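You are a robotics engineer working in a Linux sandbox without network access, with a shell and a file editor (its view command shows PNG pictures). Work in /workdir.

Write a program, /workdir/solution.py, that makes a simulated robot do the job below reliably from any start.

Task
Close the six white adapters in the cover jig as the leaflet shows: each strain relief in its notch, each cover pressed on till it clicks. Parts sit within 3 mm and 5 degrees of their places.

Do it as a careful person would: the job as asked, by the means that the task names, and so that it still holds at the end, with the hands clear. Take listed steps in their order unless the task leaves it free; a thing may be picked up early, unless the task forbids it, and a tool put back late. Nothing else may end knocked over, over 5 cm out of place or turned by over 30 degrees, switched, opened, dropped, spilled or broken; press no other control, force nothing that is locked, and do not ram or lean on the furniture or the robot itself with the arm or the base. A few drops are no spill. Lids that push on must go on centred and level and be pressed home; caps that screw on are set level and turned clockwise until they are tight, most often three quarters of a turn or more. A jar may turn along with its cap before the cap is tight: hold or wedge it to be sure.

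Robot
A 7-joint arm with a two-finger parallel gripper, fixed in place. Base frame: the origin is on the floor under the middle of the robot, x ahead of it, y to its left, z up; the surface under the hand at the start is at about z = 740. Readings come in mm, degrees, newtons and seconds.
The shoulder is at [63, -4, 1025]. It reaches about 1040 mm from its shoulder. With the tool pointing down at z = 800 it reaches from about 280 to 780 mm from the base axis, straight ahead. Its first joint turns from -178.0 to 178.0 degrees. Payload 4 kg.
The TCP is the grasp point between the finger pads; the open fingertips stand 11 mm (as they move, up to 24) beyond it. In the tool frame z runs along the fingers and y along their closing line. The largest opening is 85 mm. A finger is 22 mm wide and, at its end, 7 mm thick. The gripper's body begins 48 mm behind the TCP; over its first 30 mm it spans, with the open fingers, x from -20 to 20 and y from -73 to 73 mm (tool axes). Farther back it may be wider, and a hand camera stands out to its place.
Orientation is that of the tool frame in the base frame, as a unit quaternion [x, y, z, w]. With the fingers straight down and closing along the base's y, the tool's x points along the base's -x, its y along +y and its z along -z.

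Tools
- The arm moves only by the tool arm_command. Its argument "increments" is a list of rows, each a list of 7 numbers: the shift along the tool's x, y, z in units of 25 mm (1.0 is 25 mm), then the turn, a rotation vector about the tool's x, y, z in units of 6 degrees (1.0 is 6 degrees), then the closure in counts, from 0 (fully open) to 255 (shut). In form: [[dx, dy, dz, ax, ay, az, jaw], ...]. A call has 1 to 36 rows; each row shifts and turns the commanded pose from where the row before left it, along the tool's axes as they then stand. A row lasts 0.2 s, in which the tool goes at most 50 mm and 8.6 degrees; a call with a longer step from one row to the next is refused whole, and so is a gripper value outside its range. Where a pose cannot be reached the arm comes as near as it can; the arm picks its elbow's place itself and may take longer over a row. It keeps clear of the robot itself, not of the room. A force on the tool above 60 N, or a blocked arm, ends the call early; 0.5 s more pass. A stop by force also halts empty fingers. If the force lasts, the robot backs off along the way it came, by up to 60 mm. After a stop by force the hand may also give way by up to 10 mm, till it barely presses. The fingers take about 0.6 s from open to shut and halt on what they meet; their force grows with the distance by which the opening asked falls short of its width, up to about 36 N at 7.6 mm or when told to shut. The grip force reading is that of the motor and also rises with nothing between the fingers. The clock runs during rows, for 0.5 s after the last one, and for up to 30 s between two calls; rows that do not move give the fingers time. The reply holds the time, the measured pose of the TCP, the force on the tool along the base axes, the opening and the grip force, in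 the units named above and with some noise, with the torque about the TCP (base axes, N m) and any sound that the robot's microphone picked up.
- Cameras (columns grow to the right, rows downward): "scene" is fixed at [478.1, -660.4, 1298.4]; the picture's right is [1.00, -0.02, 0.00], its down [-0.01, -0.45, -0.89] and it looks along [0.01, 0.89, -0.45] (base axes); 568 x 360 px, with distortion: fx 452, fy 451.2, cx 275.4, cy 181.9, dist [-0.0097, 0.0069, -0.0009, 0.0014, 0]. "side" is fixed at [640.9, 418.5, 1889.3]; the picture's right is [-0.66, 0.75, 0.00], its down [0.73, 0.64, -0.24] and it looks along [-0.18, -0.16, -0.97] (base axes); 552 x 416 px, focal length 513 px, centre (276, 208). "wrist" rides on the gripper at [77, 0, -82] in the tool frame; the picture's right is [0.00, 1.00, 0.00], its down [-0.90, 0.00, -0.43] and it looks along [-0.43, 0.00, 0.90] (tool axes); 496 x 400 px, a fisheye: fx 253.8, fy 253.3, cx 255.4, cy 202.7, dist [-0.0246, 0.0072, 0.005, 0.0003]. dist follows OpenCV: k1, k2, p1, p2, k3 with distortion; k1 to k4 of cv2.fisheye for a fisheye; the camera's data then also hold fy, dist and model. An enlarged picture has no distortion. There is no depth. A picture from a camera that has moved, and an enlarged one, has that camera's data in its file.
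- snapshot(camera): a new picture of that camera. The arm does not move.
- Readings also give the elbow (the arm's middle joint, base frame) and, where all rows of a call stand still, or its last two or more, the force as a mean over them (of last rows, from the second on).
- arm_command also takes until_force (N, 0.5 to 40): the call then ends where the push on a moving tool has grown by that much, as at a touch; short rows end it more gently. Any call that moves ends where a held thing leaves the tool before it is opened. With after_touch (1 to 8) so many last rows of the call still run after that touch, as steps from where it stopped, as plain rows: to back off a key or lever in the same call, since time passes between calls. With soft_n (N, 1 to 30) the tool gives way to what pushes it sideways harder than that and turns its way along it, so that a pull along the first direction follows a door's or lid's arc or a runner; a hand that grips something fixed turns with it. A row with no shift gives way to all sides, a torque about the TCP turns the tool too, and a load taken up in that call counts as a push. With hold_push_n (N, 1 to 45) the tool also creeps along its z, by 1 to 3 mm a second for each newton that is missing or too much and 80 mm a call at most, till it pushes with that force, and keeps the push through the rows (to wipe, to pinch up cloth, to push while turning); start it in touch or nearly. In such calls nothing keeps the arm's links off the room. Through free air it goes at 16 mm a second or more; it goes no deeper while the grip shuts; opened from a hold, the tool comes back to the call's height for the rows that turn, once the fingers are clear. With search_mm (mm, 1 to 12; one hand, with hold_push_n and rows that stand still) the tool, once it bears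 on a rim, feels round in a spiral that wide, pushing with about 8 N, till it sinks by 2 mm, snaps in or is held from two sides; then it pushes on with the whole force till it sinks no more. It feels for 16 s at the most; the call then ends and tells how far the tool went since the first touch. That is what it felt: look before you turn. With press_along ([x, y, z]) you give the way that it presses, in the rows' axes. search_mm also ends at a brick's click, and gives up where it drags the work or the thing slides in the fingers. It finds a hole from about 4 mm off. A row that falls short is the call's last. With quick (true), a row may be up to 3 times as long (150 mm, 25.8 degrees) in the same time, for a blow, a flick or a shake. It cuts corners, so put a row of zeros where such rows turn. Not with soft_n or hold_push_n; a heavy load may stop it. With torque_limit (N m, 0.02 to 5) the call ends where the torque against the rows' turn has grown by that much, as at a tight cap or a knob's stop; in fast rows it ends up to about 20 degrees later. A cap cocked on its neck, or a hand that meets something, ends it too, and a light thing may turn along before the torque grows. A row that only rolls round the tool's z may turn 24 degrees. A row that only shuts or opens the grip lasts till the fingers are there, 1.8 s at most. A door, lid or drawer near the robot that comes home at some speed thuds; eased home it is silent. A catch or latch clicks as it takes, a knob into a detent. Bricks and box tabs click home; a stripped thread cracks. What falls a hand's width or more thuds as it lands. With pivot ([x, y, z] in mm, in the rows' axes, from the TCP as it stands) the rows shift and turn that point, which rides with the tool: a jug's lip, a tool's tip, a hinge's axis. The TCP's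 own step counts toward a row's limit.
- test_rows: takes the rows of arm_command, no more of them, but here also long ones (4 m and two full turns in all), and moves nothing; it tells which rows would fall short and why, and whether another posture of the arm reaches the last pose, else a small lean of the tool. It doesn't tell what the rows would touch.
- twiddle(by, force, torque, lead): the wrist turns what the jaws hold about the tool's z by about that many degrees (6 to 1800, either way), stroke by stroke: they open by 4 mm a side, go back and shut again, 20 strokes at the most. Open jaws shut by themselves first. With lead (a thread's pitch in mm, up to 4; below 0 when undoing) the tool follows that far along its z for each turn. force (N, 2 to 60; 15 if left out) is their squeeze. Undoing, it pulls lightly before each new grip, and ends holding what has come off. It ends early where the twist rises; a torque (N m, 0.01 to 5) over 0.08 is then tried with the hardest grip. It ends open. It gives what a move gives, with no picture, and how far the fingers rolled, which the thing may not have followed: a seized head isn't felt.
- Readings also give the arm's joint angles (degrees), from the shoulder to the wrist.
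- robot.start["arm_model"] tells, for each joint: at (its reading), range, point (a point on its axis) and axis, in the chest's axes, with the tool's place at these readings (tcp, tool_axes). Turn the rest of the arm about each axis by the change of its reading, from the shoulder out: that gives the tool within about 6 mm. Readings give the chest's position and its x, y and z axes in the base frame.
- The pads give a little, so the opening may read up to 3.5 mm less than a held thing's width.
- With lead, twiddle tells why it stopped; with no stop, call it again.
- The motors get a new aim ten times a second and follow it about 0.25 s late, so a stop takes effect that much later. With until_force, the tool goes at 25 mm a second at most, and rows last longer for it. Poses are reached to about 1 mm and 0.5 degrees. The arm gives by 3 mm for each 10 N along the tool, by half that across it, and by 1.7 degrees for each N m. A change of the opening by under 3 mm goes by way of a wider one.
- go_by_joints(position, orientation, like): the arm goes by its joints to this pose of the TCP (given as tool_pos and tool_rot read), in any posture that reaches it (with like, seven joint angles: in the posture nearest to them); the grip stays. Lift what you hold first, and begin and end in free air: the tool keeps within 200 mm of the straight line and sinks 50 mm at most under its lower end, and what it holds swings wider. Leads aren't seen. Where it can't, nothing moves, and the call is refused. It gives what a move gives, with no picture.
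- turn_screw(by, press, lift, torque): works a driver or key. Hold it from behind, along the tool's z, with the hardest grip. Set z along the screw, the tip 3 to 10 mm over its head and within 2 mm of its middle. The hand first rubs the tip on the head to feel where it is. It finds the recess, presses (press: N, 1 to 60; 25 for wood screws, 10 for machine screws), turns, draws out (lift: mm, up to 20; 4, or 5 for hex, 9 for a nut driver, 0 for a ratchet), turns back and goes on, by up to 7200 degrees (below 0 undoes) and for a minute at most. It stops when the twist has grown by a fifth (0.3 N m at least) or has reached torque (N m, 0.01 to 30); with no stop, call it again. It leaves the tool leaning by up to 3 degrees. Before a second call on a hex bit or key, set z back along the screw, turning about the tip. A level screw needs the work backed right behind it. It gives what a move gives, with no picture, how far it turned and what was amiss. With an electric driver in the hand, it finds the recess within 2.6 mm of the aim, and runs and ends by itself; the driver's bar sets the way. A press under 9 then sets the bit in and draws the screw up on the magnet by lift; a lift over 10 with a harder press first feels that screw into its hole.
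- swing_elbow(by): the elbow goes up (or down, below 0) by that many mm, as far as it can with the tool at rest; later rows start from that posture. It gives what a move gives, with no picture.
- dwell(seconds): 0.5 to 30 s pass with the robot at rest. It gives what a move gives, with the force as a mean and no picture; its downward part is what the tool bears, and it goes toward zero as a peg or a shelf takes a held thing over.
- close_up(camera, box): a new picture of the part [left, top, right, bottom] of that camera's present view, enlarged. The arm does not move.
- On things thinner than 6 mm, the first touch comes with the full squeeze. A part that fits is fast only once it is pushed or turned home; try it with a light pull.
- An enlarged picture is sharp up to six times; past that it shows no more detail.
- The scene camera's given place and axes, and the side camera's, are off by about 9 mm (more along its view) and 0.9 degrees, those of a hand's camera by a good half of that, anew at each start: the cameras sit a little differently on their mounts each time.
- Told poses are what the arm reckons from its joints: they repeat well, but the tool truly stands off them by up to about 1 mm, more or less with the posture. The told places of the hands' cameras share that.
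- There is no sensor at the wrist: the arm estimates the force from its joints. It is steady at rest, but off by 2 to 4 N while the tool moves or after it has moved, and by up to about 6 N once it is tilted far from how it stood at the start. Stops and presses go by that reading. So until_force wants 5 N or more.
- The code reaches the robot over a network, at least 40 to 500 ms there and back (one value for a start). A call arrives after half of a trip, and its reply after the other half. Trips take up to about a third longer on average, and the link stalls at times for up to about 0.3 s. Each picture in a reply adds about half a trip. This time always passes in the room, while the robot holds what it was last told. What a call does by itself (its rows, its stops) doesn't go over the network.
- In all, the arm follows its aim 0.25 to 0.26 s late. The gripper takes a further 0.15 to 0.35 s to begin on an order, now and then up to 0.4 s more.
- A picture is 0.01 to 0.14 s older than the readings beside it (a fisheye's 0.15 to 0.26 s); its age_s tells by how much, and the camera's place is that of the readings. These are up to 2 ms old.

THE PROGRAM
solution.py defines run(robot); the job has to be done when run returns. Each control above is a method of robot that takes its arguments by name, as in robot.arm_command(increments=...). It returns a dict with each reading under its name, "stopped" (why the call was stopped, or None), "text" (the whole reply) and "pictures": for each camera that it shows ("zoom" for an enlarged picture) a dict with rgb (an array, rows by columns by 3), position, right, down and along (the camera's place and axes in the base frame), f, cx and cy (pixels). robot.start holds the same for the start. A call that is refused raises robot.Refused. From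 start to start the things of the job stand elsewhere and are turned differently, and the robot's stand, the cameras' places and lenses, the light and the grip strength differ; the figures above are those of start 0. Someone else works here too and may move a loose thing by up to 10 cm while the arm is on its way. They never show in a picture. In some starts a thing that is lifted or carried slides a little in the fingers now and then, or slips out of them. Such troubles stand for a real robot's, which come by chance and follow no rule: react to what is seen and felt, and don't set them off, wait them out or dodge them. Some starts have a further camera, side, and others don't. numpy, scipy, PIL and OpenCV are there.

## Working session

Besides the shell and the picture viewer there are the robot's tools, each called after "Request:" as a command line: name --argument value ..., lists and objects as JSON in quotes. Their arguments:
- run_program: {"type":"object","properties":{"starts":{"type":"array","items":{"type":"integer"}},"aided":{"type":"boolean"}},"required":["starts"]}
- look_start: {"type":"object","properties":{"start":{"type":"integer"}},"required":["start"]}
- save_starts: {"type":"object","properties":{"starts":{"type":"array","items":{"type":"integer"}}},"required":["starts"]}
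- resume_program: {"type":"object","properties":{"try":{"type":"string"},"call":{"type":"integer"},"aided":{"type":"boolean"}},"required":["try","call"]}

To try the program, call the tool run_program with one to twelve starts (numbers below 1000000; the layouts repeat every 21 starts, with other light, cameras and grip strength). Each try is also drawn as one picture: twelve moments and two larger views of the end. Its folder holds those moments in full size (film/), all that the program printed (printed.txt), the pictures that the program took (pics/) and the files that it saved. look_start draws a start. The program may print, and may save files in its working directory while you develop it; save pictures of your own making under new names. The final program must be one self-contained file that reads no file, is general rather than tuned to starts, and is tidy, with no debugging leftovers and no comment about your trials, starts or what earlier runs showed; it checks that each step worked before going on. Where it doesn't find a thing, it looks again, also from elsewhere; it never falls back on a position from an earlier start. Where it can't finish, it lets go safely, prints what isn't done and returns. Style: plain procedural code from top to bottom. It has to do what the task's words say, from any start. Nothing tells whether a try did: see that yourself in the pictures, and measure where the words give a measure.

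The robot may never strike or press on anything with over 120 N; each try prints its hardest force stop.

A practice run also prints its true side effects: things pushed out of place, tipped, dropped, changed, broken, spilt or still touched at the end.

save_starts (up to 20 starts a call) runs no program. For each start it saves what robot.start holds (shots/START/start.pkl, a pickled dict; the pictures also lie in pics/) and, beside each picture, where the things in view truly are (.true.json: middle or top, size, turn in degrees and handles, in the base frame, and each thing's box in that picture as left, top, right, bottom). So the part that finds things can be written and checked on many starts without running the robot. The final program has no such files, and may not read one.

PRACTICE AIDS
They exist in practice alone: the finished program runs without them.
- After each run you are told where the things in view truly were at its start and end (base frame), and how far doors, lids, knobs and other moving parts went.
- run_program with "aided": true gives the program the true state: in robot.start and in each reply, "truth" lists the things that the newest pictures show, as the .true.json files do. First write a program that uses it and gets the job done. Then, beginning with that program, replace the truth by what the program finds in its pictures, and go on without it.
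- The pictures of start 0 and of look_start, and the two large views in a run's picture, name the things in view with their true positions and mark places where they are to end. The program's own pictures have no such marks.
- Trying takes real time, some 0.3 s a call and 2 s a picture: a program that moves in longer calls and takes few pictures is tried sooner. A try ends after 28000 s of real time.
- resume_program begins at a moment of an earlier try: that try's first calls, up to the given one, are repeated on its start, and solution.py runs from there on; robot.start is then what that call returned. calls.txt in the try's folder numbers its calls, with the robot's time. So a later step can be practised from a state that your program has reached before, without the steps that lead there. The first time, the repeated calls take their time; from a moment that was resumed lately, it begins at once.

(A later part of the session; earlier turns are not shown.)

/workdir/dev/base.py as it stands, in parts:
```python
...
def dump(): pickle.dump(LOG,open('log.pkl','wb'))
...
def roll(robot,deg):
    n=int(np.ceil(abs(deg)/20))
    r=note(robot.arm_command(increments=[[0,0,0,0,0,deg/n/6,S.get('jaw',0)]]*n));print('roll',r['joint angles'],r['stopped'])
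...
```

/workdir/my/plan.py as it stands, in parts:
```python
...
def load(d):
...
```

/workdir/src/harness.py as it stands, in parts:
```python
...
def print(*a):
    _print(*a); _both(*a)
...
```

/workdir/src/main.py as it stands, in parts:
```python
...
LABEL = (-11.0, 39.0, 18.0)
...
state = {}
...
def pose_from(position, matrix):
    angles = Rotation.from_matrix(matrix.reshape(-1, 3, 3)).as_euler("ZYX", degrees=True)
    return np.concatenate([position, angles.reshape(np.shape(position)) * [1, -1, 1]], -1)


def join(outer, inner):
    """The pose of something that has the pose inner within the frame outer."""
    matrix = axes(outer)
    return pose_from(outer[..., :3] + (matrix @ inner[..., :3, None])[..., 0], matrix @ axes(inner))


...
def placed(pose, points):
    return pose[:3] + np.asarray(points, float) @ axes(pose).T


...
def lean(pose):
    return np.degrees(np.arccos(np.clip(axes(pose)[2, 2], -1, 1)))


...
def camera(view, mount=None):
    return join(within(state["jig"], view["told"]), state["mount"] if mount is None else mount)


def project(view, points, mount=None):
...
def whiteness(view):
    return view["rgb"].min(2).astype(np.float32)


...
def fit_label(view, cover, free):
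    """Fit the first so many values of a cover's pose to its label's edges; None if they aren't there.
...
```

```bash
cd /workdir; sed -n 760,1300p src/main.py
```

```text
def square_relief(adapter, error):
    """Take a seated relief by its flange and turn it past square and back, so that its lead takes a new set.

    The soft pads hold it as askew as it was, but for a large roll, so the hand has to make up the error.
    """
    seat = join(adapter, RELIEF_SEAT + make(error[0]))
    square = -make(0, 0, 0, *error[3:5], np.clip(error[5], -6, 6)) * (np.abs(error) > 1.5)
    past = np.sign(square) * OVERBEND * (np.abs(error) > 2.5)
    start = make(tilt=max(0, -square[4] - past[4]))
    held = pick_relief(join(seat, start + make(0.2, error[1], error[2] if past[4] else 0)))
    go([join(join(seat, start + turn), inverse(held)) for turn in (square + past, square)], 2.0)
    grip(JAW_RELIEF)
    rise()


def straighten_relief(index, limit):
    """Square a seated relief till it is within limit degrees of its place. Returns what is left of its error."""
    adapter = state["adapters"][index]
    for tries_left in (4, 3, 2, 1, 0):
        error = gauge_relief(adapter)
        if error is None:
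            raise Setback(f"the strain relief of adapter {index + 1} is not in its notch")
        if not tries_left or sits_rightly(error, limit):
            return error
        square_relief(adapter, error)


def fit_relief(index):
    """Seat this adapter's relief so that its cover can go on."""
    state["relief tries"][index] += 1
    adapter = measure_adapter(index)
    relief, at_notch = find_relief(adapter)
    if not at_notch:
        seat_relief(relief, adapter)
    for tucks_left in (3, 2, 1, 0):
        error = straighten_relief(index, 5)
        if not tucks_left or not wire_on_wall(adapter):
            break
        tuck_wire(adapter)
    if not sits_rightly(error, 9):
        raise Setback(f"the strain relief of adapter {index + 1} stays askew in its notch")
    state["reliefs fitted"].add(index)


# ---------------------------------------------------------------- finding covers

def cover_template(cell):
    x, y, _ = np.moveaxis(grid(COVER_LENGTH / 2 + 6, COVER_WIDTH / 2 + 6, cell), -1, 0)
    template = np.full(x.shape, 0.25)
    for (back, front, half), shade in (((-52, 52, 29), 1.0), (LABEL, 0.55), (BARCODE, 0.75)):
        template[(x >= back) & (x <= front) & (np.abs(y) <= half)] = shade
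    return cv2.GaussianBlur(template, (0, 0), 0.8)


def fit_label(view, cover, free):
    """Fit the first so many values of a cover's pose to its label's edges; None if they aren't there.

    The label looks the same from either end but for its barcode, which is brighter.
    """
    back, front, half = LABEL
    edges = [((x, side * half, 0), (0, side, 0)) for side in (-1, 1) for x in np.linspace(back + 2, front - 2, 20)]
    edges += [((x, y, 0), (side, 0, 0)) for x, side in ((back, -1), (front, 1))
              for y in np.linspace(2 - half, half - 2, 15)]
    points, outward = np.array(edges, float).transpose(1, 0, 2)
    image, cover = np.log(whiteness(view) + 15), cover.copy()
    for span in (3.0, 2.0, 1.0):
        offsets = np.linspace(-span, span, 41)
        lines = project(view, placed(cover, points[:, None] + offsets[:, None] * outward[:, None]))
        slope = cv2.GaussianBlur(np.gradient(sample(image, lines), axis=1), (0, 1), 2.5)
        each, best = np.arange(len(points)), slope[:, 1:-1].argmax(1) + 1
        step = (lines[:, -1] - lines[:, 0]) / 40
        seen = lines[each, best] + step * np.clip(vertex(*(slope[each, best + k] for k in (-1, 0, 1))), -1, 1)[:, None]
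        along = project(view, placed(cover, points + np.cross(outward, [0, 0, 1]))) - lines[:, 20]
        normal = along[:, ::-1] * [1, -1] / (along ** 2).sum(1)[:, None]

        def misfit(values):
            return ((project(view, placed(np.r_[values, cover[free:]], points)) - seen) * normal).sum(1)

        fit = least_squares(misfit, cover[:free], loss="cauchy", f_scale=span / 8)
        cover[:free] = fit.x
    if np.mean((np.abs(fit.fun) < 0.3) & (slope.sum(1) > 0.08)) <= 0.7:
        return None
    barcode = grid(4, BARCODE[2], 0.5) + [np.mean(BARCODE[:2]), 0, 0]
    either_way = cover, join(cover, make(back + front, heading=180))
    return max(either_way, key=lambda pose: sample(whiteness(view), project(view, placed(pose, barcode))).mean())


def measure_cover(guess, reach=12, swing=8, heights=(0,)):
    """The pose of the cover near guess, from an enlarged picture; None if there is none."""
    view = close_up(guess, 60 + reach)
    eye = join(hand(), state["eye"])[:3]
    hits = []
    for height in heights:
        plane = guess + make(*(eye - guess[:3]) * height / (eye[2] - guess[2]))
        hits += search(view, whiteness(view), cover_template(1.0), 1.0, plane, reach, np.arange(-swing, swing + 1, 4))
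    for _, hit in sorted(hits, key=lambda hit: -hit[0])[:4]:
        for start in (hit, join(hit, make(heading=180))):
            cover = fit_label(view, start, 4) if lean(start) < 0.1 else None
            if cover is None or abs(cover[2] - TABLE - COVER_HEIGHT) > 4:
                cover = fit_label(view, start, 6)
            if cover is not None:
                return cover
    return None


def on_adapter(cover):
    """The index of the adapter that this cover sits on about rightly, or None."""
    for index, adapter in enumerate(state["adapters"]):
        error = within(join(adapter, COVER_SEAT), cover)
        if np.hypot(*error[:2]) < 2.2 and abs(error[2]) < 3.5 and abs(error[3]) < 2.5 and lean(error) < 4:
            return index
    return None


def survey(side):
    """Look over the table left (1) or right (-1) of the jig, or the jig itself (0), for loose covers."""
    centre = make(0, 380 * side, TABLE)
    cells = state["table cells"]
    bare, covers = np.zeros(cells.shape[:2], bool), []
    heights = (0, 28) if side else (0, 14, 28, 40)
    seats = [join(state["adapters"][index], COVER_SEAT) for index in state["closed"]]
    state["jaw"] = JAW_OPEN
    for x, tilt, top_row in ((-130, 8, 60), (-50, 24, 0)):
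        travel(make(x, 330 * side, 215, 15 * side, tilt))
        view = snapshot()
        red, green, blue = colours(view, cells)
        bare |= (green > 1.08 * red + 2) & (green > 0.97 * blue) & (2 * green > 1.1 * (red + blue))
        hits = []
        for height in heights:
            hits += search(view, whiteness(view), cover_template(2.0), 2.0, raised(centre, COVER_HEIGHT + height),
                           340 if side else 280, range(0, 360, 6), least=0.55)
        tried = []
        for _, hit in sorted(hits, key=lambda hit: -hit[0]):
            known = any(apart(hit, other) < 45 for other in covers + tried) or any(apart(hit, s) < 25 for s in seats)
            if known or project(view, hit[:3])[1] < top_row:
                continue
            tried.append(hit)
            cover = measure_cover(hit, heights=(0, -12, 12))
            if cover is not None and on_adapter(cover) not in state["closed"]:
                covers.append(cover)
    elsewhere = [old for old in state["loose covers"]
                 if apart(old, centre) > 280 and all(apart(old, new) > 45 for new in covers)]
    state["loose covers"] = elsewhere + covers
    if side:
        region = cells[..., 1] * side > 80
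        state["bare table"][region] = bare[region]
        if bare[region].sum() > 2000:
            state["wall"] = np.percentile(cells[region & bare][:, 0], 99.5)
    return covers


# ---------------------------------------------------------------- bringing covers within reach

def cover_grasp(heading=0, offset=0, tilt=0):
    """A hand pose in a cover's frame, with the fingertips just over the cover's lower edge."""
    tip, angle = tip_reach(COVER_WIDTH), np.radians(tilt)
    height = 4.5 - COVER_HEIGHT + tip * np.cos(angle) + 11 * np.sin(angle)
    return join(make(heading=heading), make(offset - (tip - 10) * np.sin(angle), 0, height, 0, tilt))


@functools.cache
def grasp_kinds():
    """The efforts of all grasps, the grasps, and how far each is skewed, as a turn of the cover."""
    kinds = np.array(list(itertools.product((0, 180), (0, -15, 15, -30), TILTS, (0, -21, 21))))
    pivots = [make(offset if heading == 0 else -offset) for heading, offset, _, _ in kinds]
    skews = np.array([join(pivot + make(heading=kind[3]), -pivot) for pivot, kind in zip(pivots, kinds)])
    grasps = join(skews, np.array([cover_grasp(*kind[:3]) for kind in kinds]))
    return np.abs(kinds) @ [0.02, 0.4, 1, 1.6], grasps, skews


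def outline(cover):
    points = np.array([(x, y, 3 - COVER_HEIGHT) for x in (-52, -26, 0, 26, 52) for y in (-29, 29)])
    return cover[..., None, :3] + points @ np.swapaxes(axes(cover), -1, -2)


def rank_grasps(cover, others):
    """(effort, grasp, whether it is skewed) for the grasps of a cover that will do, easiest first.

    Only the one with no effort, upright and with the camera at the label's end, serves to fit the cover.
    A skewed one does not hold well, and only serves to turn it.
    """
    efforts, grasps, skews = grasp_kinds()
    balls, boxes = hand_balls(COVER_OPENING), obstacles(others)
    poses, skewed = join(cover, grasps), skews[:, 3] != 0
    above = poses.copy()
    above[:, 2] = np.maximum(poses[:, 2] + 30, CARRY_HEIGHT)
    usable = np.flatnonzero(~skewed | (distance_to(boxes, outline(join(cover, skews))).min(1) > 2))
    for stage in (poses, above):
        usable = usable[slack(stage[usable], balls, boxes) >= 0] if len(usable) else usable
    return [(efforts[index], grasps[index], skewed[index]) for index in sorted(usable, key=efforts.item)]


def reach_round(cover, grasp):
    """Put the open fingers round a cover, after a last look from above it. Returns where the cover lies."""
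    state["jaw"] = JAW_COVER
    pose = join(cover, grasp)
    travel(at_height(pose, max(pose[2] + 55, CARRY_HEIGHT)))
    seen = measure_cover(cover)
    if seen is None or apart(seen, cover) > 8 or abs(wrap(seen[3] - cover[3])) > 8:
        raise Setback("a cover is no longer where it was")
    pose = join(seen, grasp)
    go([raised(pose, 30)], 20.0)
    sink(pose, (12, 0))
    if np.linalg.norm(hand()[:3] - pose[:3]) > 3.5:
        raise Setback("a finger met something on its way down to a cover")
    return seen


def pick_cover(cover, grasp):
    """Take a cover. Returns its pose in the hand."""
    seen = reach_round(cover, grasp)
    held = within(hand(), seen) * [1, 0, 1, 1, 1, 0]
    state["taken"] = hand(), held
    grip(JAW_SHUT)
    if abs(state["opening"] - COVER_WIDTH) > 2.5:
        grip(JAW_COVER)
        raise Setback("the fingers did not close squarely on a cover")
    state["loose covers"] = [other for other in state["loose covers"] if other is not cover]
    return held


def turn_cover(cover, grasp):
    """Turn a cover a little where it lies, by shutting the fingers on it askew."""
    reach_round(cover, grasp)
    grip(JAW_SHUT)
    grip(JAW_COVER)
    rise()


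def free_spot(cover, grasp, others):
    """A bare place on the table to which this grasp can bring the cover, the handier the better."""
    cells = state["table cells"]
    own = distance_to(obstacles([cover])[-1:], cells + [0, 0, 5]) < 16
    bare = (state["bare table"] | own) & (distance_to(obstacles(others), cells + [0, 0, 5]) > 0)
    room = cv2.distanceTransform(np.pad(bare, 1).astype(np.uint8), cv2.DIST_L2, 5)[1:-1, 1:-1] * 4.0
    places = cells[::5, ::5][room[::5, ::5] > 72]
    spots = np.array([make(x, y, TABLE + COVER_HEIGHT, heading) for x, y, _ in places for heading in range(0, 360, 20)])
    if not len(spots):
        return None
    balls, boxes = hand_balls(COVER_OPENING), obstacles(others)
    spots = spots[slack(join(spots, grasp), balls, boxes) >= 0]
    if not len(spots):
        return None
    upright = slack(join(spots, cover_grasp()), balls, boxes)
    cost = (30 * np.maximum(12 - upright, 0) + np.linalg.norm(spots[:, :2] - cover[:2], axis=1)
            + 0.5 * np.abs(wrap(spots[:, 3] - cover[3])))
    for spot in spots[np.argsort(cost)[:400]]:
        if route(join(cover, grasp), join(spot, grasp), others, COVER_WIDTH, inverse(grasp))[1] >= 0:
            return spot
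    return None


def shift_cover(cover, grasp, spot):
    held = pick_cover(cover, grasp)
    goal = join(spot, inverse(held))
    travel(at_height(goal, max(goal[2] + 40, CARRY_HEIGHT)), held)
    go([raised(goal, 15)], 15.0)
    press(goal, 6, 2.0)
    grip(JAW_COVER)
    state["loose covers"].append(spot)
    go([raised(hand(), 55)], 20.0)


def slides(cover):
    """The ways a finger can slide a cover: the cover's poses, and the places touched with their inward headings.

    Pushed off its middle, a cover turns as it goes.
    """
    for heading, share, length in itertools.product(
            (0, 90, 180, 270), (0, -0.4, 0.4, -0.78, 0.78), (15, 30, 50, 70, 95)):
        depth, half = np.roll([COVER_LENGTH / 2, COVER_WIDTH / 2], heading // 90)
        touch = join(make(heading=heading), make(-depth, share * half))
        bend = -share * half / COVER_SPREAD ** 2
        step = length / 6 / (1 + (bend * COVER_SPREAD) ** 2)
        stride = join(make(heading=heading), make(step, step ** 2 * bend / 2, 0, np.degrees(step * bend) - heading))
        poses = np.array(list(itertools.accumulate([cover] + [stride] * 6, join)))
        yield poses, join(poses, touch), length


def finger_strokes(touches, turns):
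    """For each turn of the hand, the poses at which its shut fingers meet the touches, after one just short of them."""
    matrix = axes(turns)
    corners = [(x, y, -tip_reach(0)) for x in (-11, 11) for y in (-7, 7)] @ matrix.transpose(0, 2, 1)
    height = TABLE + 3.5 - corners[..., 2].min(1)
    up = matrix[:, None, :, 2] / matrix[:, None, 2:, 2]
    at_top = corners + up * (TABLE + COVER_HEIGHT - height[:, None, None] - corners[..., 2:])
    edges = np.concatenate([corners, at_top], 1)[..., :2]
    touches = np.vstack([join(touches[0], make(-10)), touches])
    inward = axes(touches)[:, :2, 0]
    depths = edges @ inward.T
    weights = np.exp(depths[..., len(touches) // 2] / 2)
    leading = (weights[..., None] * edges).sum(1) / weights.sum(1)[:, None]
    strokes = np.repeat(turns[:, None], len(touches), 1)
    strokes[..., :2] = touches[:, :2] - leading[:, None] + (leading @ inward.T - depths.max(1))[..., None] * inward
    strokes[..., 2] = height[:, None]
    return strokes


def awkwardness(cover, others):
    """The effort of the easiest grasp; with none, how far off, crosswise and near the leaflet the cover lies."""
    for effort, _, _ in rank_grasps(cover, others):
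        return effort
    crosswise = abs(wrap(2 * (cover[3] - azimuth(cover)))) / 2
    gap = distance_to(obstacles()[-1:], outline(cover)).min()
    return 100 + max(apart(cover, shoulder()) - 750, 0) + crosswise + 2 * max(70 - gap, 0)


def plan_nudge(cover, others):
    """Hand poses that slide a cover to where it is easier to take, or None."""
    balls, boxes = hand_balls(0.0), obstacles(others)
    present, options = awkwardness(cover, others), []
    for poses, touches, length in slides(cover):
        gaps = distance_to(boxes, outline(poses)).min(1)
        if gaps.min() >= min(4, gaps[0] - 2) and on_table(poses[-1]):
            options.append((awkwardness(poses[-1], others) + 0.1 * length, touches))
    turns = np.array([make(0, 0, 0, *turn) for turn in itertools.product(
        range(0, 360, 15), (-30, -22, -12, 0, 12, 22, 30, 37, 43, 48), (-28, -14, 0, 14, 28))])
    least, best = present - 5, None
    for effort, touches in sorted(options, key=lambda option: option[0]):
        if effort >= least:
            break
        strokes = finger_strokes(touches, turns)
        for moment in (0, -1):
            strokes = strokes[slack(strokes[:, moment], balls, boxes) >= 0] if len(strokes) else strokes
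        heading, tilt, roll = strokes[:, 0, 3:].T
        strain = 0.1 * np.abs(wrap(2 * (heading - touches[3, 3]))) + np.maximum(0.5 * tilt, -tilt) + np.abs(roll)
        for index in np.argsort(strain)[:40]:
            stroke, above = strokes[index], raised(strokes[index, [0, -1]], 55)
            if best is not None and effort + strain[index] >= least:
                break
            if slack(np.vstack([stroke, above]), balls, boxes).min() >= 0 and all(
                    route(hand(), pose, others, 0.0)[1] >= 0 for pose in above):
                least, best = min(least, effort + strain[index]), stroke
    return best


def on_table(cover):
    """Whether the cover's middle is well inside the part of the table that was seen."""
    cells = state["table cells"][state["bare table"]]
    hull = cv2.convexHull(cells[:, :2].astype(np.float32))
    return len(cells) > 2 and cv2.pointPolygonTest(hull, (float(cover[0]), float(cover[1])), True) > 45


def nudge_cover(cover, stroke):
    grip(JAW_SHUT)
    travel(raised(stroke[0], 55))
    seen = measure_cover(cover)
    if seen is not None and apart(seen, cover) > 6:
        raise Setback("a cover is no longer where it was")
    sink(stroke[0], (25, 0))
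    move(stroke[1:], 4.0, force=10)
    go([hand() + (stroke[0] - stroke[1]) / 2], 4.0)
    go([raised(hand(), 55)], 20.0)


# ---------------------------------------------------------------- fitting covers

def put_cover_on(held, index):
    """Bring the held cover over its adapter, see how it sits in the fingers and press it on."""
    seat = join(state["adapters"][index], COVER_SEAT)
    travel(raised(join(seat, inverse(held)), 37), held)
    for heights in ((24, 17), (9,), ()):
        cover = measure_cover(join(hand(), held), 18, 0, (0, -5, -10)) if holding() else None
        if cover is None:
            raise Setback("a cover slipped in the fingers")
        held = within(hand(), cover)
        goal = join(seat, inverse(held))
        sink(goal, heights)
    state["reliefs fitted"].discard(index)
    if press(goal, 8) < 4 and index not in state["closed"]:
        press(goal, 22, 1.0)
    grip(JAW_COVER)
    rise()


def cover_height(index):
    """How far the cover on this adapter stands over its seat; None if none sits there rightly."""
    seat = join(state["adapters"][index], COVER_SEAT)
    state["jaw"] = JAW_COVER
    travel(camera_over(join(seat, make(35)), 185))
    cover = measure_cover(seat, heights=(0, 8))
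    return None if cover is None or on_adapter(cover) != index else cover[2] - seat[2]


def press_cover(index):
    """Press on the middle of a cover with shut fingertips."""
    goal = join(state["adapters"][index], COVER_SEAT + make(z=tip_reach(0)))
    grip(JAW_SHUT)
    travel(raised(goal, 25))
    press(goal, 25)
    rise()


def confirm_cover(index):
    """Press once more on a cover that hasn't clicked or stands proud. It has to be latched then."""
    height = cover_height(index)
    if height is not None and (height > 0.2 or index not in state["closed"]):
        press_cover(index)
        height = cover_height(index)
    if height is not None and height < -0.1:
        state["closed"].add(index)
    if index not in state["closed"]:
        raise Setback(f"the cover of adapter {index + 1} does not latch")
    if height is None:
        print(f"The cover of adapter {index + 1} has clicked, but was not seen in its place.")


def vacant_adapters():
    return state["reliefs fitted"] - state["closed"]


def work_on_cover(covers):
    """Do the next thing to the handiest of these covers: fit it, carry it nearer, turn it or slide it."""
    choices = [(cover, [other for other in state["loose covers"] if other is not cover]) for cover in covers]
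    for cover, others in sorted(choices, key=lambda choice: awkwardness(*choice) + apart(choice[0], shoulder()) / 20):
        for effort, grasp, skewed in rank_grasps(cover, others)[:8]:
            if skewed:
                return turn_cover(cover, grasp)
            if effort == 0 and not lies_on_jig(cover):
                index = min(vacant_adapters(), key=lambda index: apart(state["adapters"][index], cover))
                measure_adapter(index)
                put_cover_on(pick_cover(cover, grasp), index)
                return confirm_cover(index)
            spot = free_spot(cover, grasp, others)
            if spot is not None:
                return shift_cover(cover, grasp, spot)
        stroke = None if lies_on_jig(cover) else plan_nudge(cover, others)
        if stroke is not None:
            return nudge_cover(cover, stroke)
    raise Setback("no cover can be taken as it lies")


def lies_on_jig(cover):
    return cover[2] > TABLE + COVER_HEIGHT + 5


def clear_jig():
    """Lay any cover that lies loose on the jig back on the table, unless it latches where it is."""
    for _ in range(3):
        strays = [cover for cover in survey(0) if lies_on_jig(cover)
                  and (on_adapter(cover) is None or attempt(confirm_cover, on_adapter(cover)) is None)]
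        if not strays:
            return
        work_on_cover(strays)


# ---------------------------------------------------------------- the job

def attempt(step, *arguments):
    """Run a step; after a setback free the hand and return None."""
    troubles = (Setback, state["robot"].Refused, ValueError, cv2.error)
    try:
        result = step(*arguments)
        return False if result is None else result
    except troubles as setback:
        print("Setback:", setback)
    try:
        let_go()
    except troubles as setback:
        print("Setback:", setback)
    return None


def fit_all_reliefs():
    for index in list(range(6)) * 3:
        if index not in state["reliefs fitted"] | state["closed"] and state["relief tries"][index] < 6:
            attempt(fit_relief, index)


def fit_all_covers():
    for side in (1, -1, 0):
        setbacks = 0
        for _ in range(18):
            covers = attempt(survey, side) if vacant_adapters() and setbacks < 3 else None
            if not covers:
                break
            if attempt(work_on_cover, covers) is None:
                setbacks += 1
                attempt(clear_jig)
                fit_all_reliefs()


def inspect_adapter(index):
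    """See that a closed adapter's relief is square and its cover is down."""
    error = straighten_relief(index, 3.3)
    confirm_cover(index)
    if sits_rightly(error, 4.3):
        state["finished"].add(index)


def begin(robot):
    cells = grid(320, 680, 4.0) + [0, 0, TABLE]
    state.update({"robot": robot, "jig": make(), "hand": make(), "mount": make(), "jaw": JAW_OPEN, "wall": 280.0,
                  "leaflet": make(90, 0, TABLE, 0, -LEAFLET_LEAN), "leaflet width": LEAFLET_WIDTH + 100,
                  "table cells": cells, "bare table": np.zeros(cells.shape[:2], bool), "adapters": [],
                  "loose covers": [], "relief tries": [0] * 6, "reliefs fitted": set(), "closed": set(),
                  "finished": set()})
    note(robot.start)
    state["wrist"] = view_of(robot.start["pictures"]["wrist"])
    state["eye"] = within(state["hand"], state["wrist"]["told"])


def run(robot):
    begin(robot)
    if any(attempt(survey_jig) is not None for _ in range(3)):
        for _ in range(3):
            fit_all_reliefs()
            fit_all_covers()
            for index in sorted(state["closed"] - state["finished"]):
                attempt(inspect_adapter, index)
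            if len(state["closed"]) < 6:
                attempt(clear_jig)
        attempt(travel, make(-120, 0, 200))
    for index in range(6):
        if index not in state["closed"]:
            missing = "its cover" if index in state["reliefs fitted"] else "its strain relief and its cover"
            print(f"Not done: adapter {index + 1} still needs {missing} fitted.")
        elif index not in state["finished"]:
            print(f"Not done: the strain relief of adapter {index + 1} was not seen square in its notch.")
    print(f"{len(state['closed'])} of 6 adapters are closed.")
```

```bash
cd /workdir; cat src/harness.py src/x11.py src/xlib.py; cat my/pick.py; ls runs | tail -30; ls my
```

```text
# ======== development logging only
import pickle as _pk, time as _tm, traceback as _tb
np.set_printoptions(precision=2, suppress=True, linewidth=200)
_LOG = []
_MV = open('moves.txt', 'w'); _print = print
def _both(*a):
    _print(*a, file=_MV); _MV.flush()
def print(*a):
    _print(*a); _both(*a)
def _fmt(x):
    if isinstance(x, dict) and 'rgb' in x: return f"view{x.get('n')}"
    if isinstance(x, dict): return '{' + ','.join(f'{k}:{_fmt(v)}' for k, v in x.items()) + '}'
    if isinstance(x, np.ndarray): return '[' + ' '.join(f'{v:.2f}'.rstrip('0').rstrip('.') for v in x.ravel()[:14]) + ']'
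    if isinstance(x, (list, tuple)): return '(' + ', '.join(_fmt(v) for v in x[:8]) + ')'
    if isinstance(x, float): return f'{x:.3g}'
    return str(x)[:60]
def _wrap(name, args=True, pre=False):
    f = globals()[name]
    def g(*a, **k):
        if pre: print(f"== {name} {_fmt(a) if args else ''} t={state.get('t')} call {state.get('ncall')}")
        r = f(*a, **k)
        if not pre or r is not None: print(f"{name} {_fmt(a) if args else ''} -> {_fmt(r)}")
        return r
    globals()[name] = g
_note = note
def note(reply):
    state['ncall'] = state.get('ncall', -1) + 1
    _note(reply)
    if 'time' in reply: state['t'] = reply['time']; state['reply'] = reply
    state['stop'] = reply.get('stopped')
    if reply.get('truth'): state['truth'] = reply['truth']
    extra = [l for l in reply['text'].splitlines() if l.startswith('heard') or 'reach' in l or 'stopped' in l and 'as much as was asked' not in l]
    if extra: print('   !!', state['ncall'], [e[:170] for e in extra])
    return reply
_view_of = view_of
def view_of(p):
    v = _view_of(p); v['n'] = len(_LOG)
    _LOG.append(dict(v, jig=state['jig'].copy(), mount=state['mount'].copy(), hand=state['hand'].copy(), call=state.get('ncall'), who=[f.name for f in _tb.extract_stack()[-8:-1] if f.name != 'g'], adapters=[a.copy() for a in state['adapters']]))
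    return v
_move = move
def move(goals, step=40.0, still=1, force=None):
    r = _move(goals, step, still, force); y = state['reply']
    _both(f"   {state['ncall']} t={state['t']} move{len(goals)} f={force} at {_fmt(hand())} err {_fmt(np.r_[(hand()-goals[-1])[:3], wrap((hand()-goals[-1])[3:])]) if len(goals) else ''} F {y['contact_force']} w {y['grip_width']} j {[round(j) for j in y['joint angles']]} {'STOP ' + r[:18] if r else ''}")
    return r
for _n in ('fit_relief', 'pick_relief', 'seat_relief', 'square_relief', 'tuck_wire', 'survey', 'pick_cover', 'put_cover_on', 'shift_cover', 'turn_cover', 'nudge_cover', 'confirm_cover'): _wrap(_n, pre=True)
for _n in ('match_relief', 'press', 'press_cover', 'measure_cover', 'measure_adapter'): _wrap(_n)
for _n in ('transformer_row', 'fit_adapter', 'calibrate_camera', 'free_spot', 'plan_nudge'): _wrap(_n, args=False)
_run = run
def run(robot):
    t0 = _tm.time()
    try: _run(robot)
    finally:
        print('jig', _fmt(state['jig']), 'leaflet', _fmt(state['leaflet']), 'wall', state['wall'], 'mount', _fmt(state['mount']), 'real', round(_tm.time() - t0), 'cpu', round(_tm.process_time()), 'pics', len(_LOG))
        _pk.dump(_LOG, open('log.pkl', 'wb'))
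        print(' ' * 3000)
VERBOSE = False
def _truth(index, tag=''):
    a = state['adapters'][index]; out = []
    ts = state.get('truth', [])
    for t in ts:
        p = placed(inverse(join(state['jig'], a)), np.array(t['centre']))
        if 'relief' in t['name'] and np.hypot(p[0] + 60, p[1] + 16) < 40:
            out.append(f"{p.round(1)} yaw {wrap(t['yaw'] + 90 - state['jig'][3] - a[3]):.0f} tilt {t['tilt']}")
    _LOG[-1]['truth'] = ts; _LOG[-1]['tag'] = (index, tag[:6])
    print('@', index, tag, 'view', len(_LOG) - 1, ' | '.join(out))
def _index(adapter): return int(np.argmin([apart(adapter, a) for a in state['adapters']]))
_gauge, _pinched = gauge_relief, wire_on_wall
def gauge_relief(adapter):
    g = _gauge(adapter); i = _index(adapter)
    _truth(i, ('cover ' if i in state['closed'] else 'gauge ') + f"{None if g is None else np.round(g, 1)}"); return g
def wire_on_wall(adapter):
    r = _pinched(adapter); _LOG[-1]['tag'] = (_index(adapter), f'wire {int(r)}')
    if r: print('@', _index(adapter), 'wire', r)
    return r
_mc = measure_cover
def measure_cover(*a, **k):
    r = _mc(*a, **k)
    if r is not None and holding(): _both('      held', _fmt(within(hand(), r)))
    return r

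# experiment: let covers fall over the jig
_put = put_cover_on
_n = [0]
def put_cover_on(held, index):
    rng = np.random.default_rng(int(state['robot'].start['pictures']['wrist']['rgb'].sum()) + _n[0])
    _n[0] += 1
    if _n[0] not in DROPS: return _put(held, index)
    goal = raised(join(join(state['adapters'][index], COVER_SEAT), inverse(held)), 37)
    way = route(hand(), goal, state['loose covers'], COVER_WIDTH, held)[0]
    path = np.vstack([between(a, b, 5.0) for a, b in zip(way, way[1:])])
    k = rng.choice(np.flatnonzero((np.abs(path[:, 1]) < 290) & (np.abs(path[:, 0]) < 110)))
    go([way[0], *path[:k][::8], path[k]], 30.0)
    grip(JAW_COVER)
    c = join(hand(), held)
    rise(); travel(camera_over(c, 260)); close_up(at_height(c, 20), 110); _LOG[-1]['tag'] = (_n[0], 'drop')
    near = [f"{placed(inverse(state['jig']), np.array(t['centre'])).round()} yaw {wrap(t['yaw'] + 90 - state['jig'][3]):.0f} tilt {t['tilt']}" for t in state.get('truth', []) if 'cover' in t['name'] and (t['tilt'] > 1 or abs(t['centre'][2] - 776) > 1.5 and t['centre'][2] > 751)]
    print('@ DROP', _n[0], 'from', c.round(), 'closed', sorted(state['closed']), '->', near)
    raise Setback('test drop')
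DROPS = (2, 5, 8)

# ---- experiment helpers
VERBOSE = False
def _rows(dz, n=1, still=0, **k):
    rows = [[0, 0, -dz / n / 25, 0, 0, 0, state['jaw']]] * n + [[0, 0, 0, 0, 0, 0, state['jaw']]] * still
    y = note(state['robot'].arm_command(increments=rows, **k))
    if y['stopped']: print('@ rows stopped', y['stopped'])
def _look(index, tag='', at=(-50, -14, 20), r=24):
    close_up(join(state['adapters'][index], make(*at)), r); _truth(index, tag)
def _init(robot):
    begin(robot); survey_jig()
def _aim(target, roll, distance=150, heading=0, tilt=0):
    return join(make(*target[:3], heading, tilt, roll), inverse(join(make(*state["eye"][:3]), make(z=-distance))))
def _side(index, tag='', roll=55, r=55):
    target = join(state['adapters'][index], RELIEF_SEAT + make(-30, 0, -3))
    travel(_aim(target, roll, 175)); close_up(target, r); _LOG[-1]['tag'] = (index, tag)
def _top(index, tag='', r=62):
    target = join(state['adapters'][index], RELIEF_SEAT + make(-35, 0, -3))
    travel(camera_over(target, 170)); close_up(target, r); _truth(index, tag)

def _resume(robot, run, call, closed=(), jaw=0):
    L = [v for v in _pk.load(open(f'/workdir/runs/{run}/log.pkl', 'rb')) if v['call'] <= call]
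    if not robot.start.get('pictures', {}).get('wrist'): robot.start['pictures'] = robot.snapshot(camera='wrist')['pictures']
    begin(robot)
    g = re.search(r'^jig \[(.*?)\] leaflet \[(.*?)\] wall (\S+)', open(f'/workdir/runs/{run}/printed.txt').read(), re.M)
    state.update({'jig': L[-1]['jig'], 'mount': L[-1]['mount'], 'adapters': L[-1]['adapters'], 'leaflet': np.array(g[2].split(), float),
                  'leaflet width': 430, 'wall': float(g[3]), 'closed': set(closed), 'reliefs fitted': set(range(6)) - set(closed), 'jaw': jaw})
def _rear(index, tag=''):
    target = join(state['adapters'][index], make(-52, -6, 19))
    sight = join(make(*state["eye"][:3]), make(-130 * np.sin(np.radians(10)), 0, -130 * np.cos(np.radians(10))))
    go([make(-200, target[1], 170, 0, 0), join(make(*target[:3], 0, 45, 0), inverse(sight))]); close_up(target, 24); _LOG[-1]['tag'] = (index, tag)
    go([make(-200, target[1], 170, 0, 0)])
import sys,pickle,numpy as np,cv2
# usage: run:call,call ...  or run:wireN
tiles=[]
for a in sys.argv[2:]:
    d,w=a.split(':'); L=pickle.load(open('runs/'+d+'/log.pkl','rb'))
    for k in w.split(','):
        vs=[v for v in L if v.get('tag') and v['tag'][0]==int(k[1:]) and v['tag'][1].startswith({'w':'wire','g':'gauge','c':'cover'}[k[0]])][-1:] if k[0].isalpha() else [v for v in L if v['call']==int(k)]
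        for v in vs:
            S=int(sys.argv[1]); im=cv2.resize(v['rgb'],(S,S),interpolation=cv2.INTER_AREA); cv2.putText(im,f"{d[4:]} {k}",(4,14),0,0.5,(255,0,255),1); tiles.append(im)
n=max(1,1300//S)
while len(tiles)%n and len(tiles)>n: tiles.append(tiles[0]*0)
cv2.imwrite('my/a.png',np.vstack([np.hstack(tiles[i:i+n]) for i in range(0,len(tiles),n)])[...,::-1])
032_start4
032_start8
032_start9
033_start21
033_start22
033_start25
033_start26
033_start27
033_start28
033_start31
033_start33
033_start34
033_start35
033_start37
033_start40
034_start37
035_start21
036_start37
037_start21
038_start37
039_start33
040_start34
041_start42
041_start44
041_start45
041_start50
041_start51
041_start53
041_start57
041_start59
a.png
b.png
ba.pkl
disc.pkl
disc.py
ed.py
evalg.py
gauges.pkl
gpic.py
hand.py
lab.py
leaf.py
leaf2.py
m_scene0.png
m_scene1.png
m_side0.png
m_side1.png
m_wrist0.png
m_wrist1.png
mkg.py
multi.py
pick.py
plan.py
plandbg.py
plansim.py
rel.py
rim.py
rollstat.py
side.pkl
t0.py
t1.py
t5.py
t6.py
t7.py
t8.py
tab.py
tagged.py
tags.py
tpose.py
unused.py
views.py
wirepics.py
wires.py
wires2.py
wires3.py
wires4.py
```

```bash
cd /workdir; grep -h '@ DROP' runs/041_*/printed.txt | head -40; python3 - <<'E'
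import pickle,cv2,numpy as np,glob
tiles=[]
for d in sorted(glob.glob('runs/041_*')):
    L=pickle.load(open(d+'/log.pkl','rb'))
    for v in L:
        if v.get('tag') and v['tag'][1]=='drop':
            im=cv2.resize(v['rgb'],(260,260),interpolation=cv2.INTER_AREA); cv2.putText(im,f"{d[-2:]} {v['call']}",(4,14),0,0.5,(255,0,255),1); tiles.append(im)
n=5
while len(tiles)%n: tiles.append(tiles[0]*0)
cv2.imwrite('my/a.png',np.vstack([np.hstack(tiles[i:i+n]) for i in range(0,len(tiles),n)])[...,::-1])
E
```

```text
@ DROP 2 from [-17. 186.  76.  16.  -0.  -0.] closed [0] -> ['[-18. 181.  44.] yaw 16 tilt 10']
@ DROP 5 from [  -7. -145.   75.   -6.   -0.    0.] closed [0, 5] -> ['[-13. 308.   0.] yaw -174 tilt 180', '[-107.   61.   15.] yaw 160 tilt 164']
@ DROP 2 from [-26. 257.  75. -12.  -0.  -0.] closed [0] -> ['[ -1. 319.   0.] yaw 163 tilt 180']
@ DROP 5 from [ -19. -277.   74.  -63.    0.   -0.] closed [0, 1, 5] -> ['[ -1. 319.   0.] yaw 163 tilt 180']
@ DROP 2 from [-61. 262.  75.  59.  -0.   0.] closed [0] -> ['[-52. 256.  26.] yaw 66 tilt 42']
@ DROP 5 from [  -9. -278.   75.  -42.   -0.    0.] closed [0, 1, 5] -> ['[-47. 248.  26.] yaw 22 tilt 43']
@ DROP 2 from [-10. 157.  76.  15.   0.   0.] closed [0] -> ['[-11. 155.  43.] yaw 14 tilt 5']
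@ DROP 5 from [  18. -202.   76.   -0.   -0.    0.] closed [0, 4, 5] -> ['[-11. 155.  43.] yaw 14 tilt 5', '[  28. -191.   35.] yaw 8 tilt 38']
@ DROP 2 from [ -6. 198.  76.  27.   0.  -0.] closed [0] -> ['[ -6. 199.  46.] yaw 27 tilt 0']
@ DROP 5 from [ -81. -285.   74.   37.   -0.   -0.] closed [0, 1, 2] -> []
@ DROP 8 from [ -5. -48.  76.   0.   0.   0.] closed [0, 1, 2, 4, 5] -> ['[ -4. -51.  31.] yaw -0 tilt 14']
@ DROP 2 from [ 93. 244.  74.   0.   0.  -0.] closed [0] -> ['[ 94. 237.  23.] yaw 2 tilt 27']
@ DROP 5 from [  -3. -218.   74.   -0.   -0.    0.] closed [0, 1] -> ['[ -3. 227.  33.] yaw -5 tilt 12', '[100. 161.  25.] yaw -111 tilt 123']
@ DROP 8 from [  -3. -111.   75.  -35.   -0.   -0.] closed [0, 1, 4, 5] -> ['[ -3. 227.  33.] yaw -5 tilt 12', '[100. 161.  25.] yaw -111 tilt 123', '[  -3. -111.   46.] yaw -34 tilt 0']
@ DROP 2 from [-20. 216.  74.  22.   0.  -0.] closed [0] -> ['[-20. 216.  46.] yaw 22 tilt 0']
@ DROP 5 from [ -19. -246.   75.  -29.   -0.   -0.] closed [0, 1, 5] -> ['[-88. 183.  30.] yaw 2 tilt 60']
@ DROP 2 from [-32. 231.  75. -54.   0.  -0.] closed [0] -> ['[-41. 247.  33.] yaw -55 tilt 37']
@ DROP 5 from [  11. -211.   75.   25.    0.    0.] closed [0, 1, 5] -> ['[-74. 224.  29.] yaw -79 tilt 39']
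```

View /workdir/my/a.png

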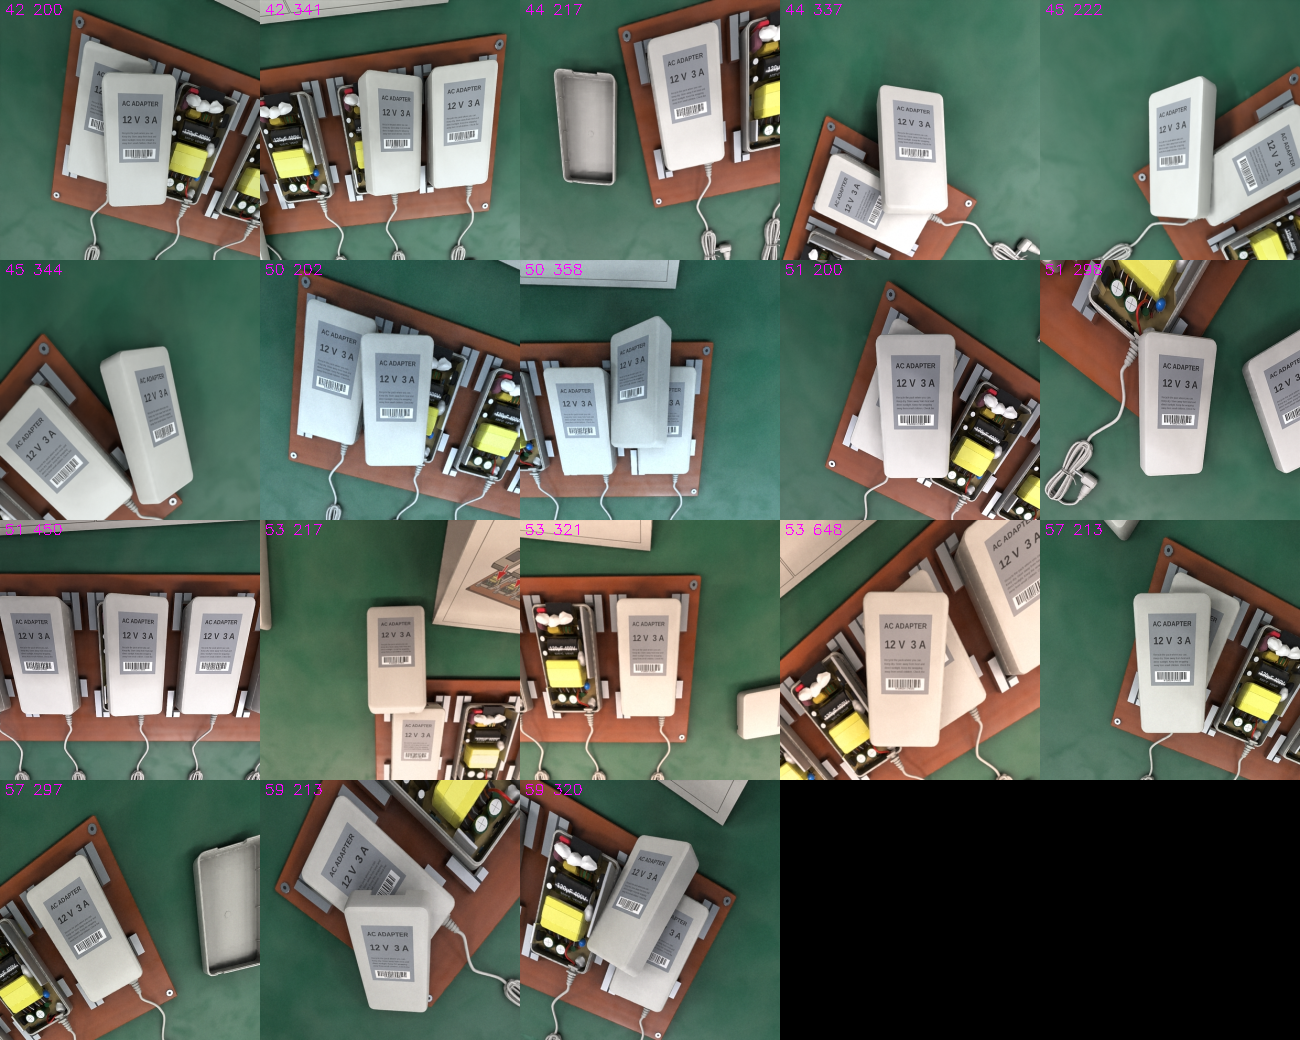

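```bash
cd /workdir; cat my/ed.py; cp src/main.py src/main_v6.py; cat > my/quad.py <<'E'
import pickle,cv2,numpy as np,glob,sys,time
sys.path.insert(0,'src')
import main as m
from main import *
np.set_printoptions(precision=1,suppress=True,linewidth=200)
def label_poses(view):
    image = cv2.GaussianBlur(whiteness(view), (0, 0), 1.0)
    back, front, half = LABEL
    corners = np.array([(back, -half, 0), (front, -half, 0), (front, half, 0), (back, half, 0)])
    lens = np.array([[view["f"], 0, view["cx"]], [0, view["f"], view["cy"]], [0, 0, 1]])
    poses = []
    for level in range(50, 250, 10):
        for contour in cv2.findContours((image < level).astype(np.uint8), cv2.RETR_LIST, cv2.CHAIN_APPROX_NONE)[0]:
            quad = cv2.approxPolyDP(contour, 0.04 * cv2.arcLength(contour, True), True)[:, 0].astype(np.float32)
            if len(quad) != 4 or cv2.contourArea(contour, True) > -600:
                continue
            for turn in (0, 1):
                _, spin, shift = cv2.solvePnP(corners, np.roll(quad, turn, 0), lens, None, flags=cv2.SOLVEPNP_IPPE)
                pose = join(camera(view), pose_from(shift[:, 0], cv2.Rodrigues(spin)[0]))
                err = np.abs(project(view, placed(pose, corners)) - np.roll(quad, turn, 0)).max()
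                poses.append((err, level, pose))
    return sorted(poses, key=lambda p: p[0])
out=[]
for d in sorted(glob.glob('runs/041_*')):
    L=pickle.load(open(d+'/log.pkl','rb'))
    for v in L:
        if v.get('tag') and v['tag'][1]=='drop':
            state.update(jig=v['jig'],mount=v['mount'],adapters=v['adapters'])
            t=time.time(); ps=label_poses(v); found=[]
            print(d[-2:],v['call'],v['rgb'].shape,round(v['f']),len(ps),round(time.time()-t,2))
            for e,l,p in ps:
                if e>4 or any(np.linalg.norm(placed(p,[14,0,0])-placed(q,[14,0,0]))<20 for q in found): continue
                c=fit_label(v,p,6) if lean(p)<80 and -10<p[2]<90 else None
                print('    ',round(e,1),l,p,c)
                if c is not None: found.append(c)
            out.append((d,v['call'],v['jig'],v['adapters'],found))
pickle.dump(out,open('my/strays.pkl','wb'))
E
python3 my/quad.py
```

```text
class Ed:
    def __init__(s,p='src/main.py'): s.p=p; s.t=open(p).read()
    def rep(s,old,new):
        assert s.t.count(old)==1,(s.t.count(old),old); s.t=s.t.replace(old,new)
    def block(s,a,b,new):
        assert s.t.count(a)==1,(s.t.count(a),a)
        i=s.t.index(a); j=s.t.index(b,i); s.t=s.t[:i]+new+s.t[j:]
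    def save(s): compile(s.t,s.p,'exec'); open(s.p,'w').write(s.t)
42 200 (496, 496, 3) 409 28 0.04
     0.7 170 [ -21.6  157.6 -183.7  108.1   -0.9   75.8] None
     0.9 160 [  10.2  185.8   54.3 -164.8   -4.1  -12.6] [-17.2 178.5  53.8  15.5   4.8   9.8]
     1.8 170 [ -21.3  175.   -74.  -172.9   83.5   11. ] None
42 341 (496, 496, 3) 395 40 0.05
     0.3 180 [  -4.1 -218.2   33.9   -0.4   -0.8    2.7] [  -4.6 -217.2   36.5   -0.4    0.3    0.2]
     0.4 150 [  24.5 -157.4   31.3  175.4    1.5  -28.7] [  -4.  -154.8   37.6   -4.5   -2.4   26.4]
44 217 (496, 496, 3) 400 38 0.05
     0.5 180 [ -1.2 214.8  32.9   0.2   1.4   3.6] [ -2.2 215.6  36.9  -0.1   0.    0.1]
     0.8 200 [  15.5  155.6 -212.3   87.7  -10.   -80.1] None
     1.2 90 [ -38.4  345.9    3.3 -108.4  -12.2  -84.3] None
     1.8 200 [  3.8 191.7 -95.9  73.7  79.5 -76.3] None
     2.1 80 [ -40.9  349.4   -7.7 -107.8   -9.   -85.1] None
44 337 (496, 496, 3) 441 30 0.05
     0.1 190 [  -3.2 -301.    20.5  120.7   24.9  -16.6] [ -16.5 -278.8   37.6  -59.5  -25.2   17. ]
45 222 (496, 496, 3) 454 46 0.05
     0.2 180 [-56.6 261.1  24.3  58.9  -7.6 -43.1] [-57.1 260.6  33.6  59.1  -8.3 -41.7]
     0.8 160 [ 26.6 212.7  29.  179.5   0.4  -3.4] [ -3.6 214.7  37.   -0.3  -0.3   0.2]
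45 344 (496, 496, 3) 546 52 0.05
     0.2 160 [ -33.4 -291.9   23.2  -24.8   -0.1   50. ] [ -33.5 -291.7   26.2  -24.8   -0.1   49.2]
     0.4 160 [  -3.3 -214.2   33.     0.1    2.3   -2.8] [  -3.8 -215.3   37.2   -0.     0.     0. ]
     0.9 130 [  54.2 -191.3 -101.    90.6   19.2  -83.4] None
     1.3 140 [  10.1 -202.7   -9.9  -13.1   40.8   23.5] None
     2.3 130 [  37.  -201.   -11.3  -93.9   72.5   94. ] None
50 202 (496, 496, 3) 409 38 0.05
     0.9 160 [  16.3  160.8   52.2 -166.2   -4.9   -9.7] [-11.3 154.4  52.9  13.9   1.8   4. ]
     2.1 80 [-48.9  -8.4  -2.4  63.   44.7  18.4] None
     2.2 70 [-48.7 -10.   -4.8  65.7  45.5  19. ] None
     2.8 80 [-41.3 -50.1 -71.5 159.5  22.2 -35.6] None
     3.2 130 [ 28.5 148.4 -35.   96.8 -17.9 -36.6] None
     3.6 70 [-42.  -54.6 -79.9 164.1  20.9 -37.1] None
50 358 (496, 496, 3) 391 32 0.04
     0.2 160 [   5.3 -117.5   -3.8  -11.7   36.2   23.9] None
     0.4 110 [  51.3 -191.6   31.2   89.3  -52.3    1.4] [  46.8 -192.7   56.1   88.9  -53.1    3.1]
     0.9 100 [-102.4  -45.7    9.8 -112.6   61.9  -85.3] None
     0.9 170 [  24.4 -127.9   31.8  179.9    1.3    1.7] [  -4.1 -129.5   37.     0.3   -0.5    0.2]
     1.0 150 [  30.2 -105.4  -86.2   94.4   20.8  -42.8] None
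     1.1 100 [-141.8  -23.3  -46.8   55.9   46.    52.9] None
     1.5 140 [  37.9 -104.9  -87.1   93.9   17.4  -74.7] None
     2.0 150 [  30.4 -126.1   25.2  143.6  -62.7  -44. ] None
     3.6 110 [  45.9 -180.8  -18.7    0.1  -23.3  -19.4] None
     3.7 140 [  32.8 -126.1   25.9  112.4  -72.   -72.3] None
51 200 (496, 496, 3) 440 18 0.03
     0.8 160 [  18.6  211.2   55.1 -152.7   -8.1   12.3] [ -6.1 198.3  56.2  27.1  -1.4  -1.1]
     2.0 90 [  2.6 141.6 140.6 168.2   8.9 -48.4] None
51 298 (496, 496, 3) 485 30 0.04
     0.7 160 [ -53.4 -270.7   26.2 -147.5   -8.8  -21.1] [ -77.2 -285.8   25.2   32.8    7.9   19.7]
     0.7 180 [ -71.1 -300.2 -277.5  125.9   -0.3   71.8] None
     1.6 180 [ -77.9 -286.6 -141.  -146.6   80.7    2.6] None
     1.7 140 [ -47.4 -266.6   -8.1 -147.8  -39.5   -1.7] None
     3.0 130 [  87.3 -385.2 -238.1  104.9  -76.1   30.1] None
     3.7 130 [  86.1 -385.2 -279.8  -16.7  -26.2  -69. ] None
51 450 (496, 496, 3) 391 40 0.05
     0.1 180 [  24.3 -131.3   33.5 -180.    -0.6   -4.1] [  -4.2 -129.7   37.6   -0.2   -0.7   -0.1]
     0.9 130 [ 30.1  55.3   5.9 160.9 -33.4 -38. ] None
     1.1 150 [ 24.3  44.3  33.5 179.3   0.1   1.9] [-4.4 42.8 37.9 -0.2 -0.9 -0.8]
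     1.6 170 [  26.9 -133.5   25.  -164.   -37.2   36.8] None
     2.2 150 [ 15.1 -62.5  47.1 103.   51.5 -18.8] [ 16.9 -64.7  36.2  98.4  45.3 -11.4]
53 217 (496, 496, 3) 391 18 0.03
     0.6 190 [ 22.5 210.1  27.4 179.1   2.7   0.2] [ -3.5 211.7  35.7  -0.2  -0.9  -1.8]
     1.1 130 [117.3 228.2   0.9  86.  -40.6 -10.5] None
     2.4 130 [107.2 238.1  21.3   0.9 -42.7   0.4] [106.3 239.   32.8  -0.9 -43.7  -3.5]
53 321 (496, 496, 3) 391 30 0.04
     0.4 180 [  -3.8 -218.4   33.    -0.     7.8    6.6] [  -3.9 -217.9   37.4   -0.2   -0.5    0.6]
53 648 (496, 496, 3) 471 32 0.04
     0.6 180 [  19.8 -126.7   53.6  145.5    4.1   -2.2] [  -3.7 -110.6   55.7  -34.4    0.5    0.1]
     3.1 70 [-93.8 -18.  -81.8 -10.6  54.8   2.5] None
     3.5 70 [-107.4   20.3 -166.7  -94.7   11.6   37.8] None
57 213 (496, 496, 3) 427 36 0.05
     1.0 160 [-19.  215.8  52.3  22.4   2.9  -8.7] [-19.4 215.9  56.2  22.3  -0.1  -1.2]
57 297 (496, 496, 3) 448 42 0.05
     0.4 140 [  -2.1 -218.1   27.1   -0.7    6.    -1.7] [  -3.1 -219.5   37.3    0.    -0.3    0.1]
59 213 (496, 496, 3) 488 42 0.05
     0.1 170 [-27.9 235.1  53.6 131.9 -34.9  12.1] [-43.3 251.9  41.6 -47.6  35.2 -12.5]
     2.3 140 [-27.3 230.9 -79.1 -83.9  81.1  32.4] None
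     2.4 140 [ -36.2  219.5 -189.1   38.3    7.9  -74.8] None
59 320 (496, 496, 3) 434 26 0.04
     0.7 140 [  26.7 -182.6   38.3   -6.5  -10.4  -43.1] [  26.2 -183.2   41.9   -6.4  -10.8  -41.8]
```

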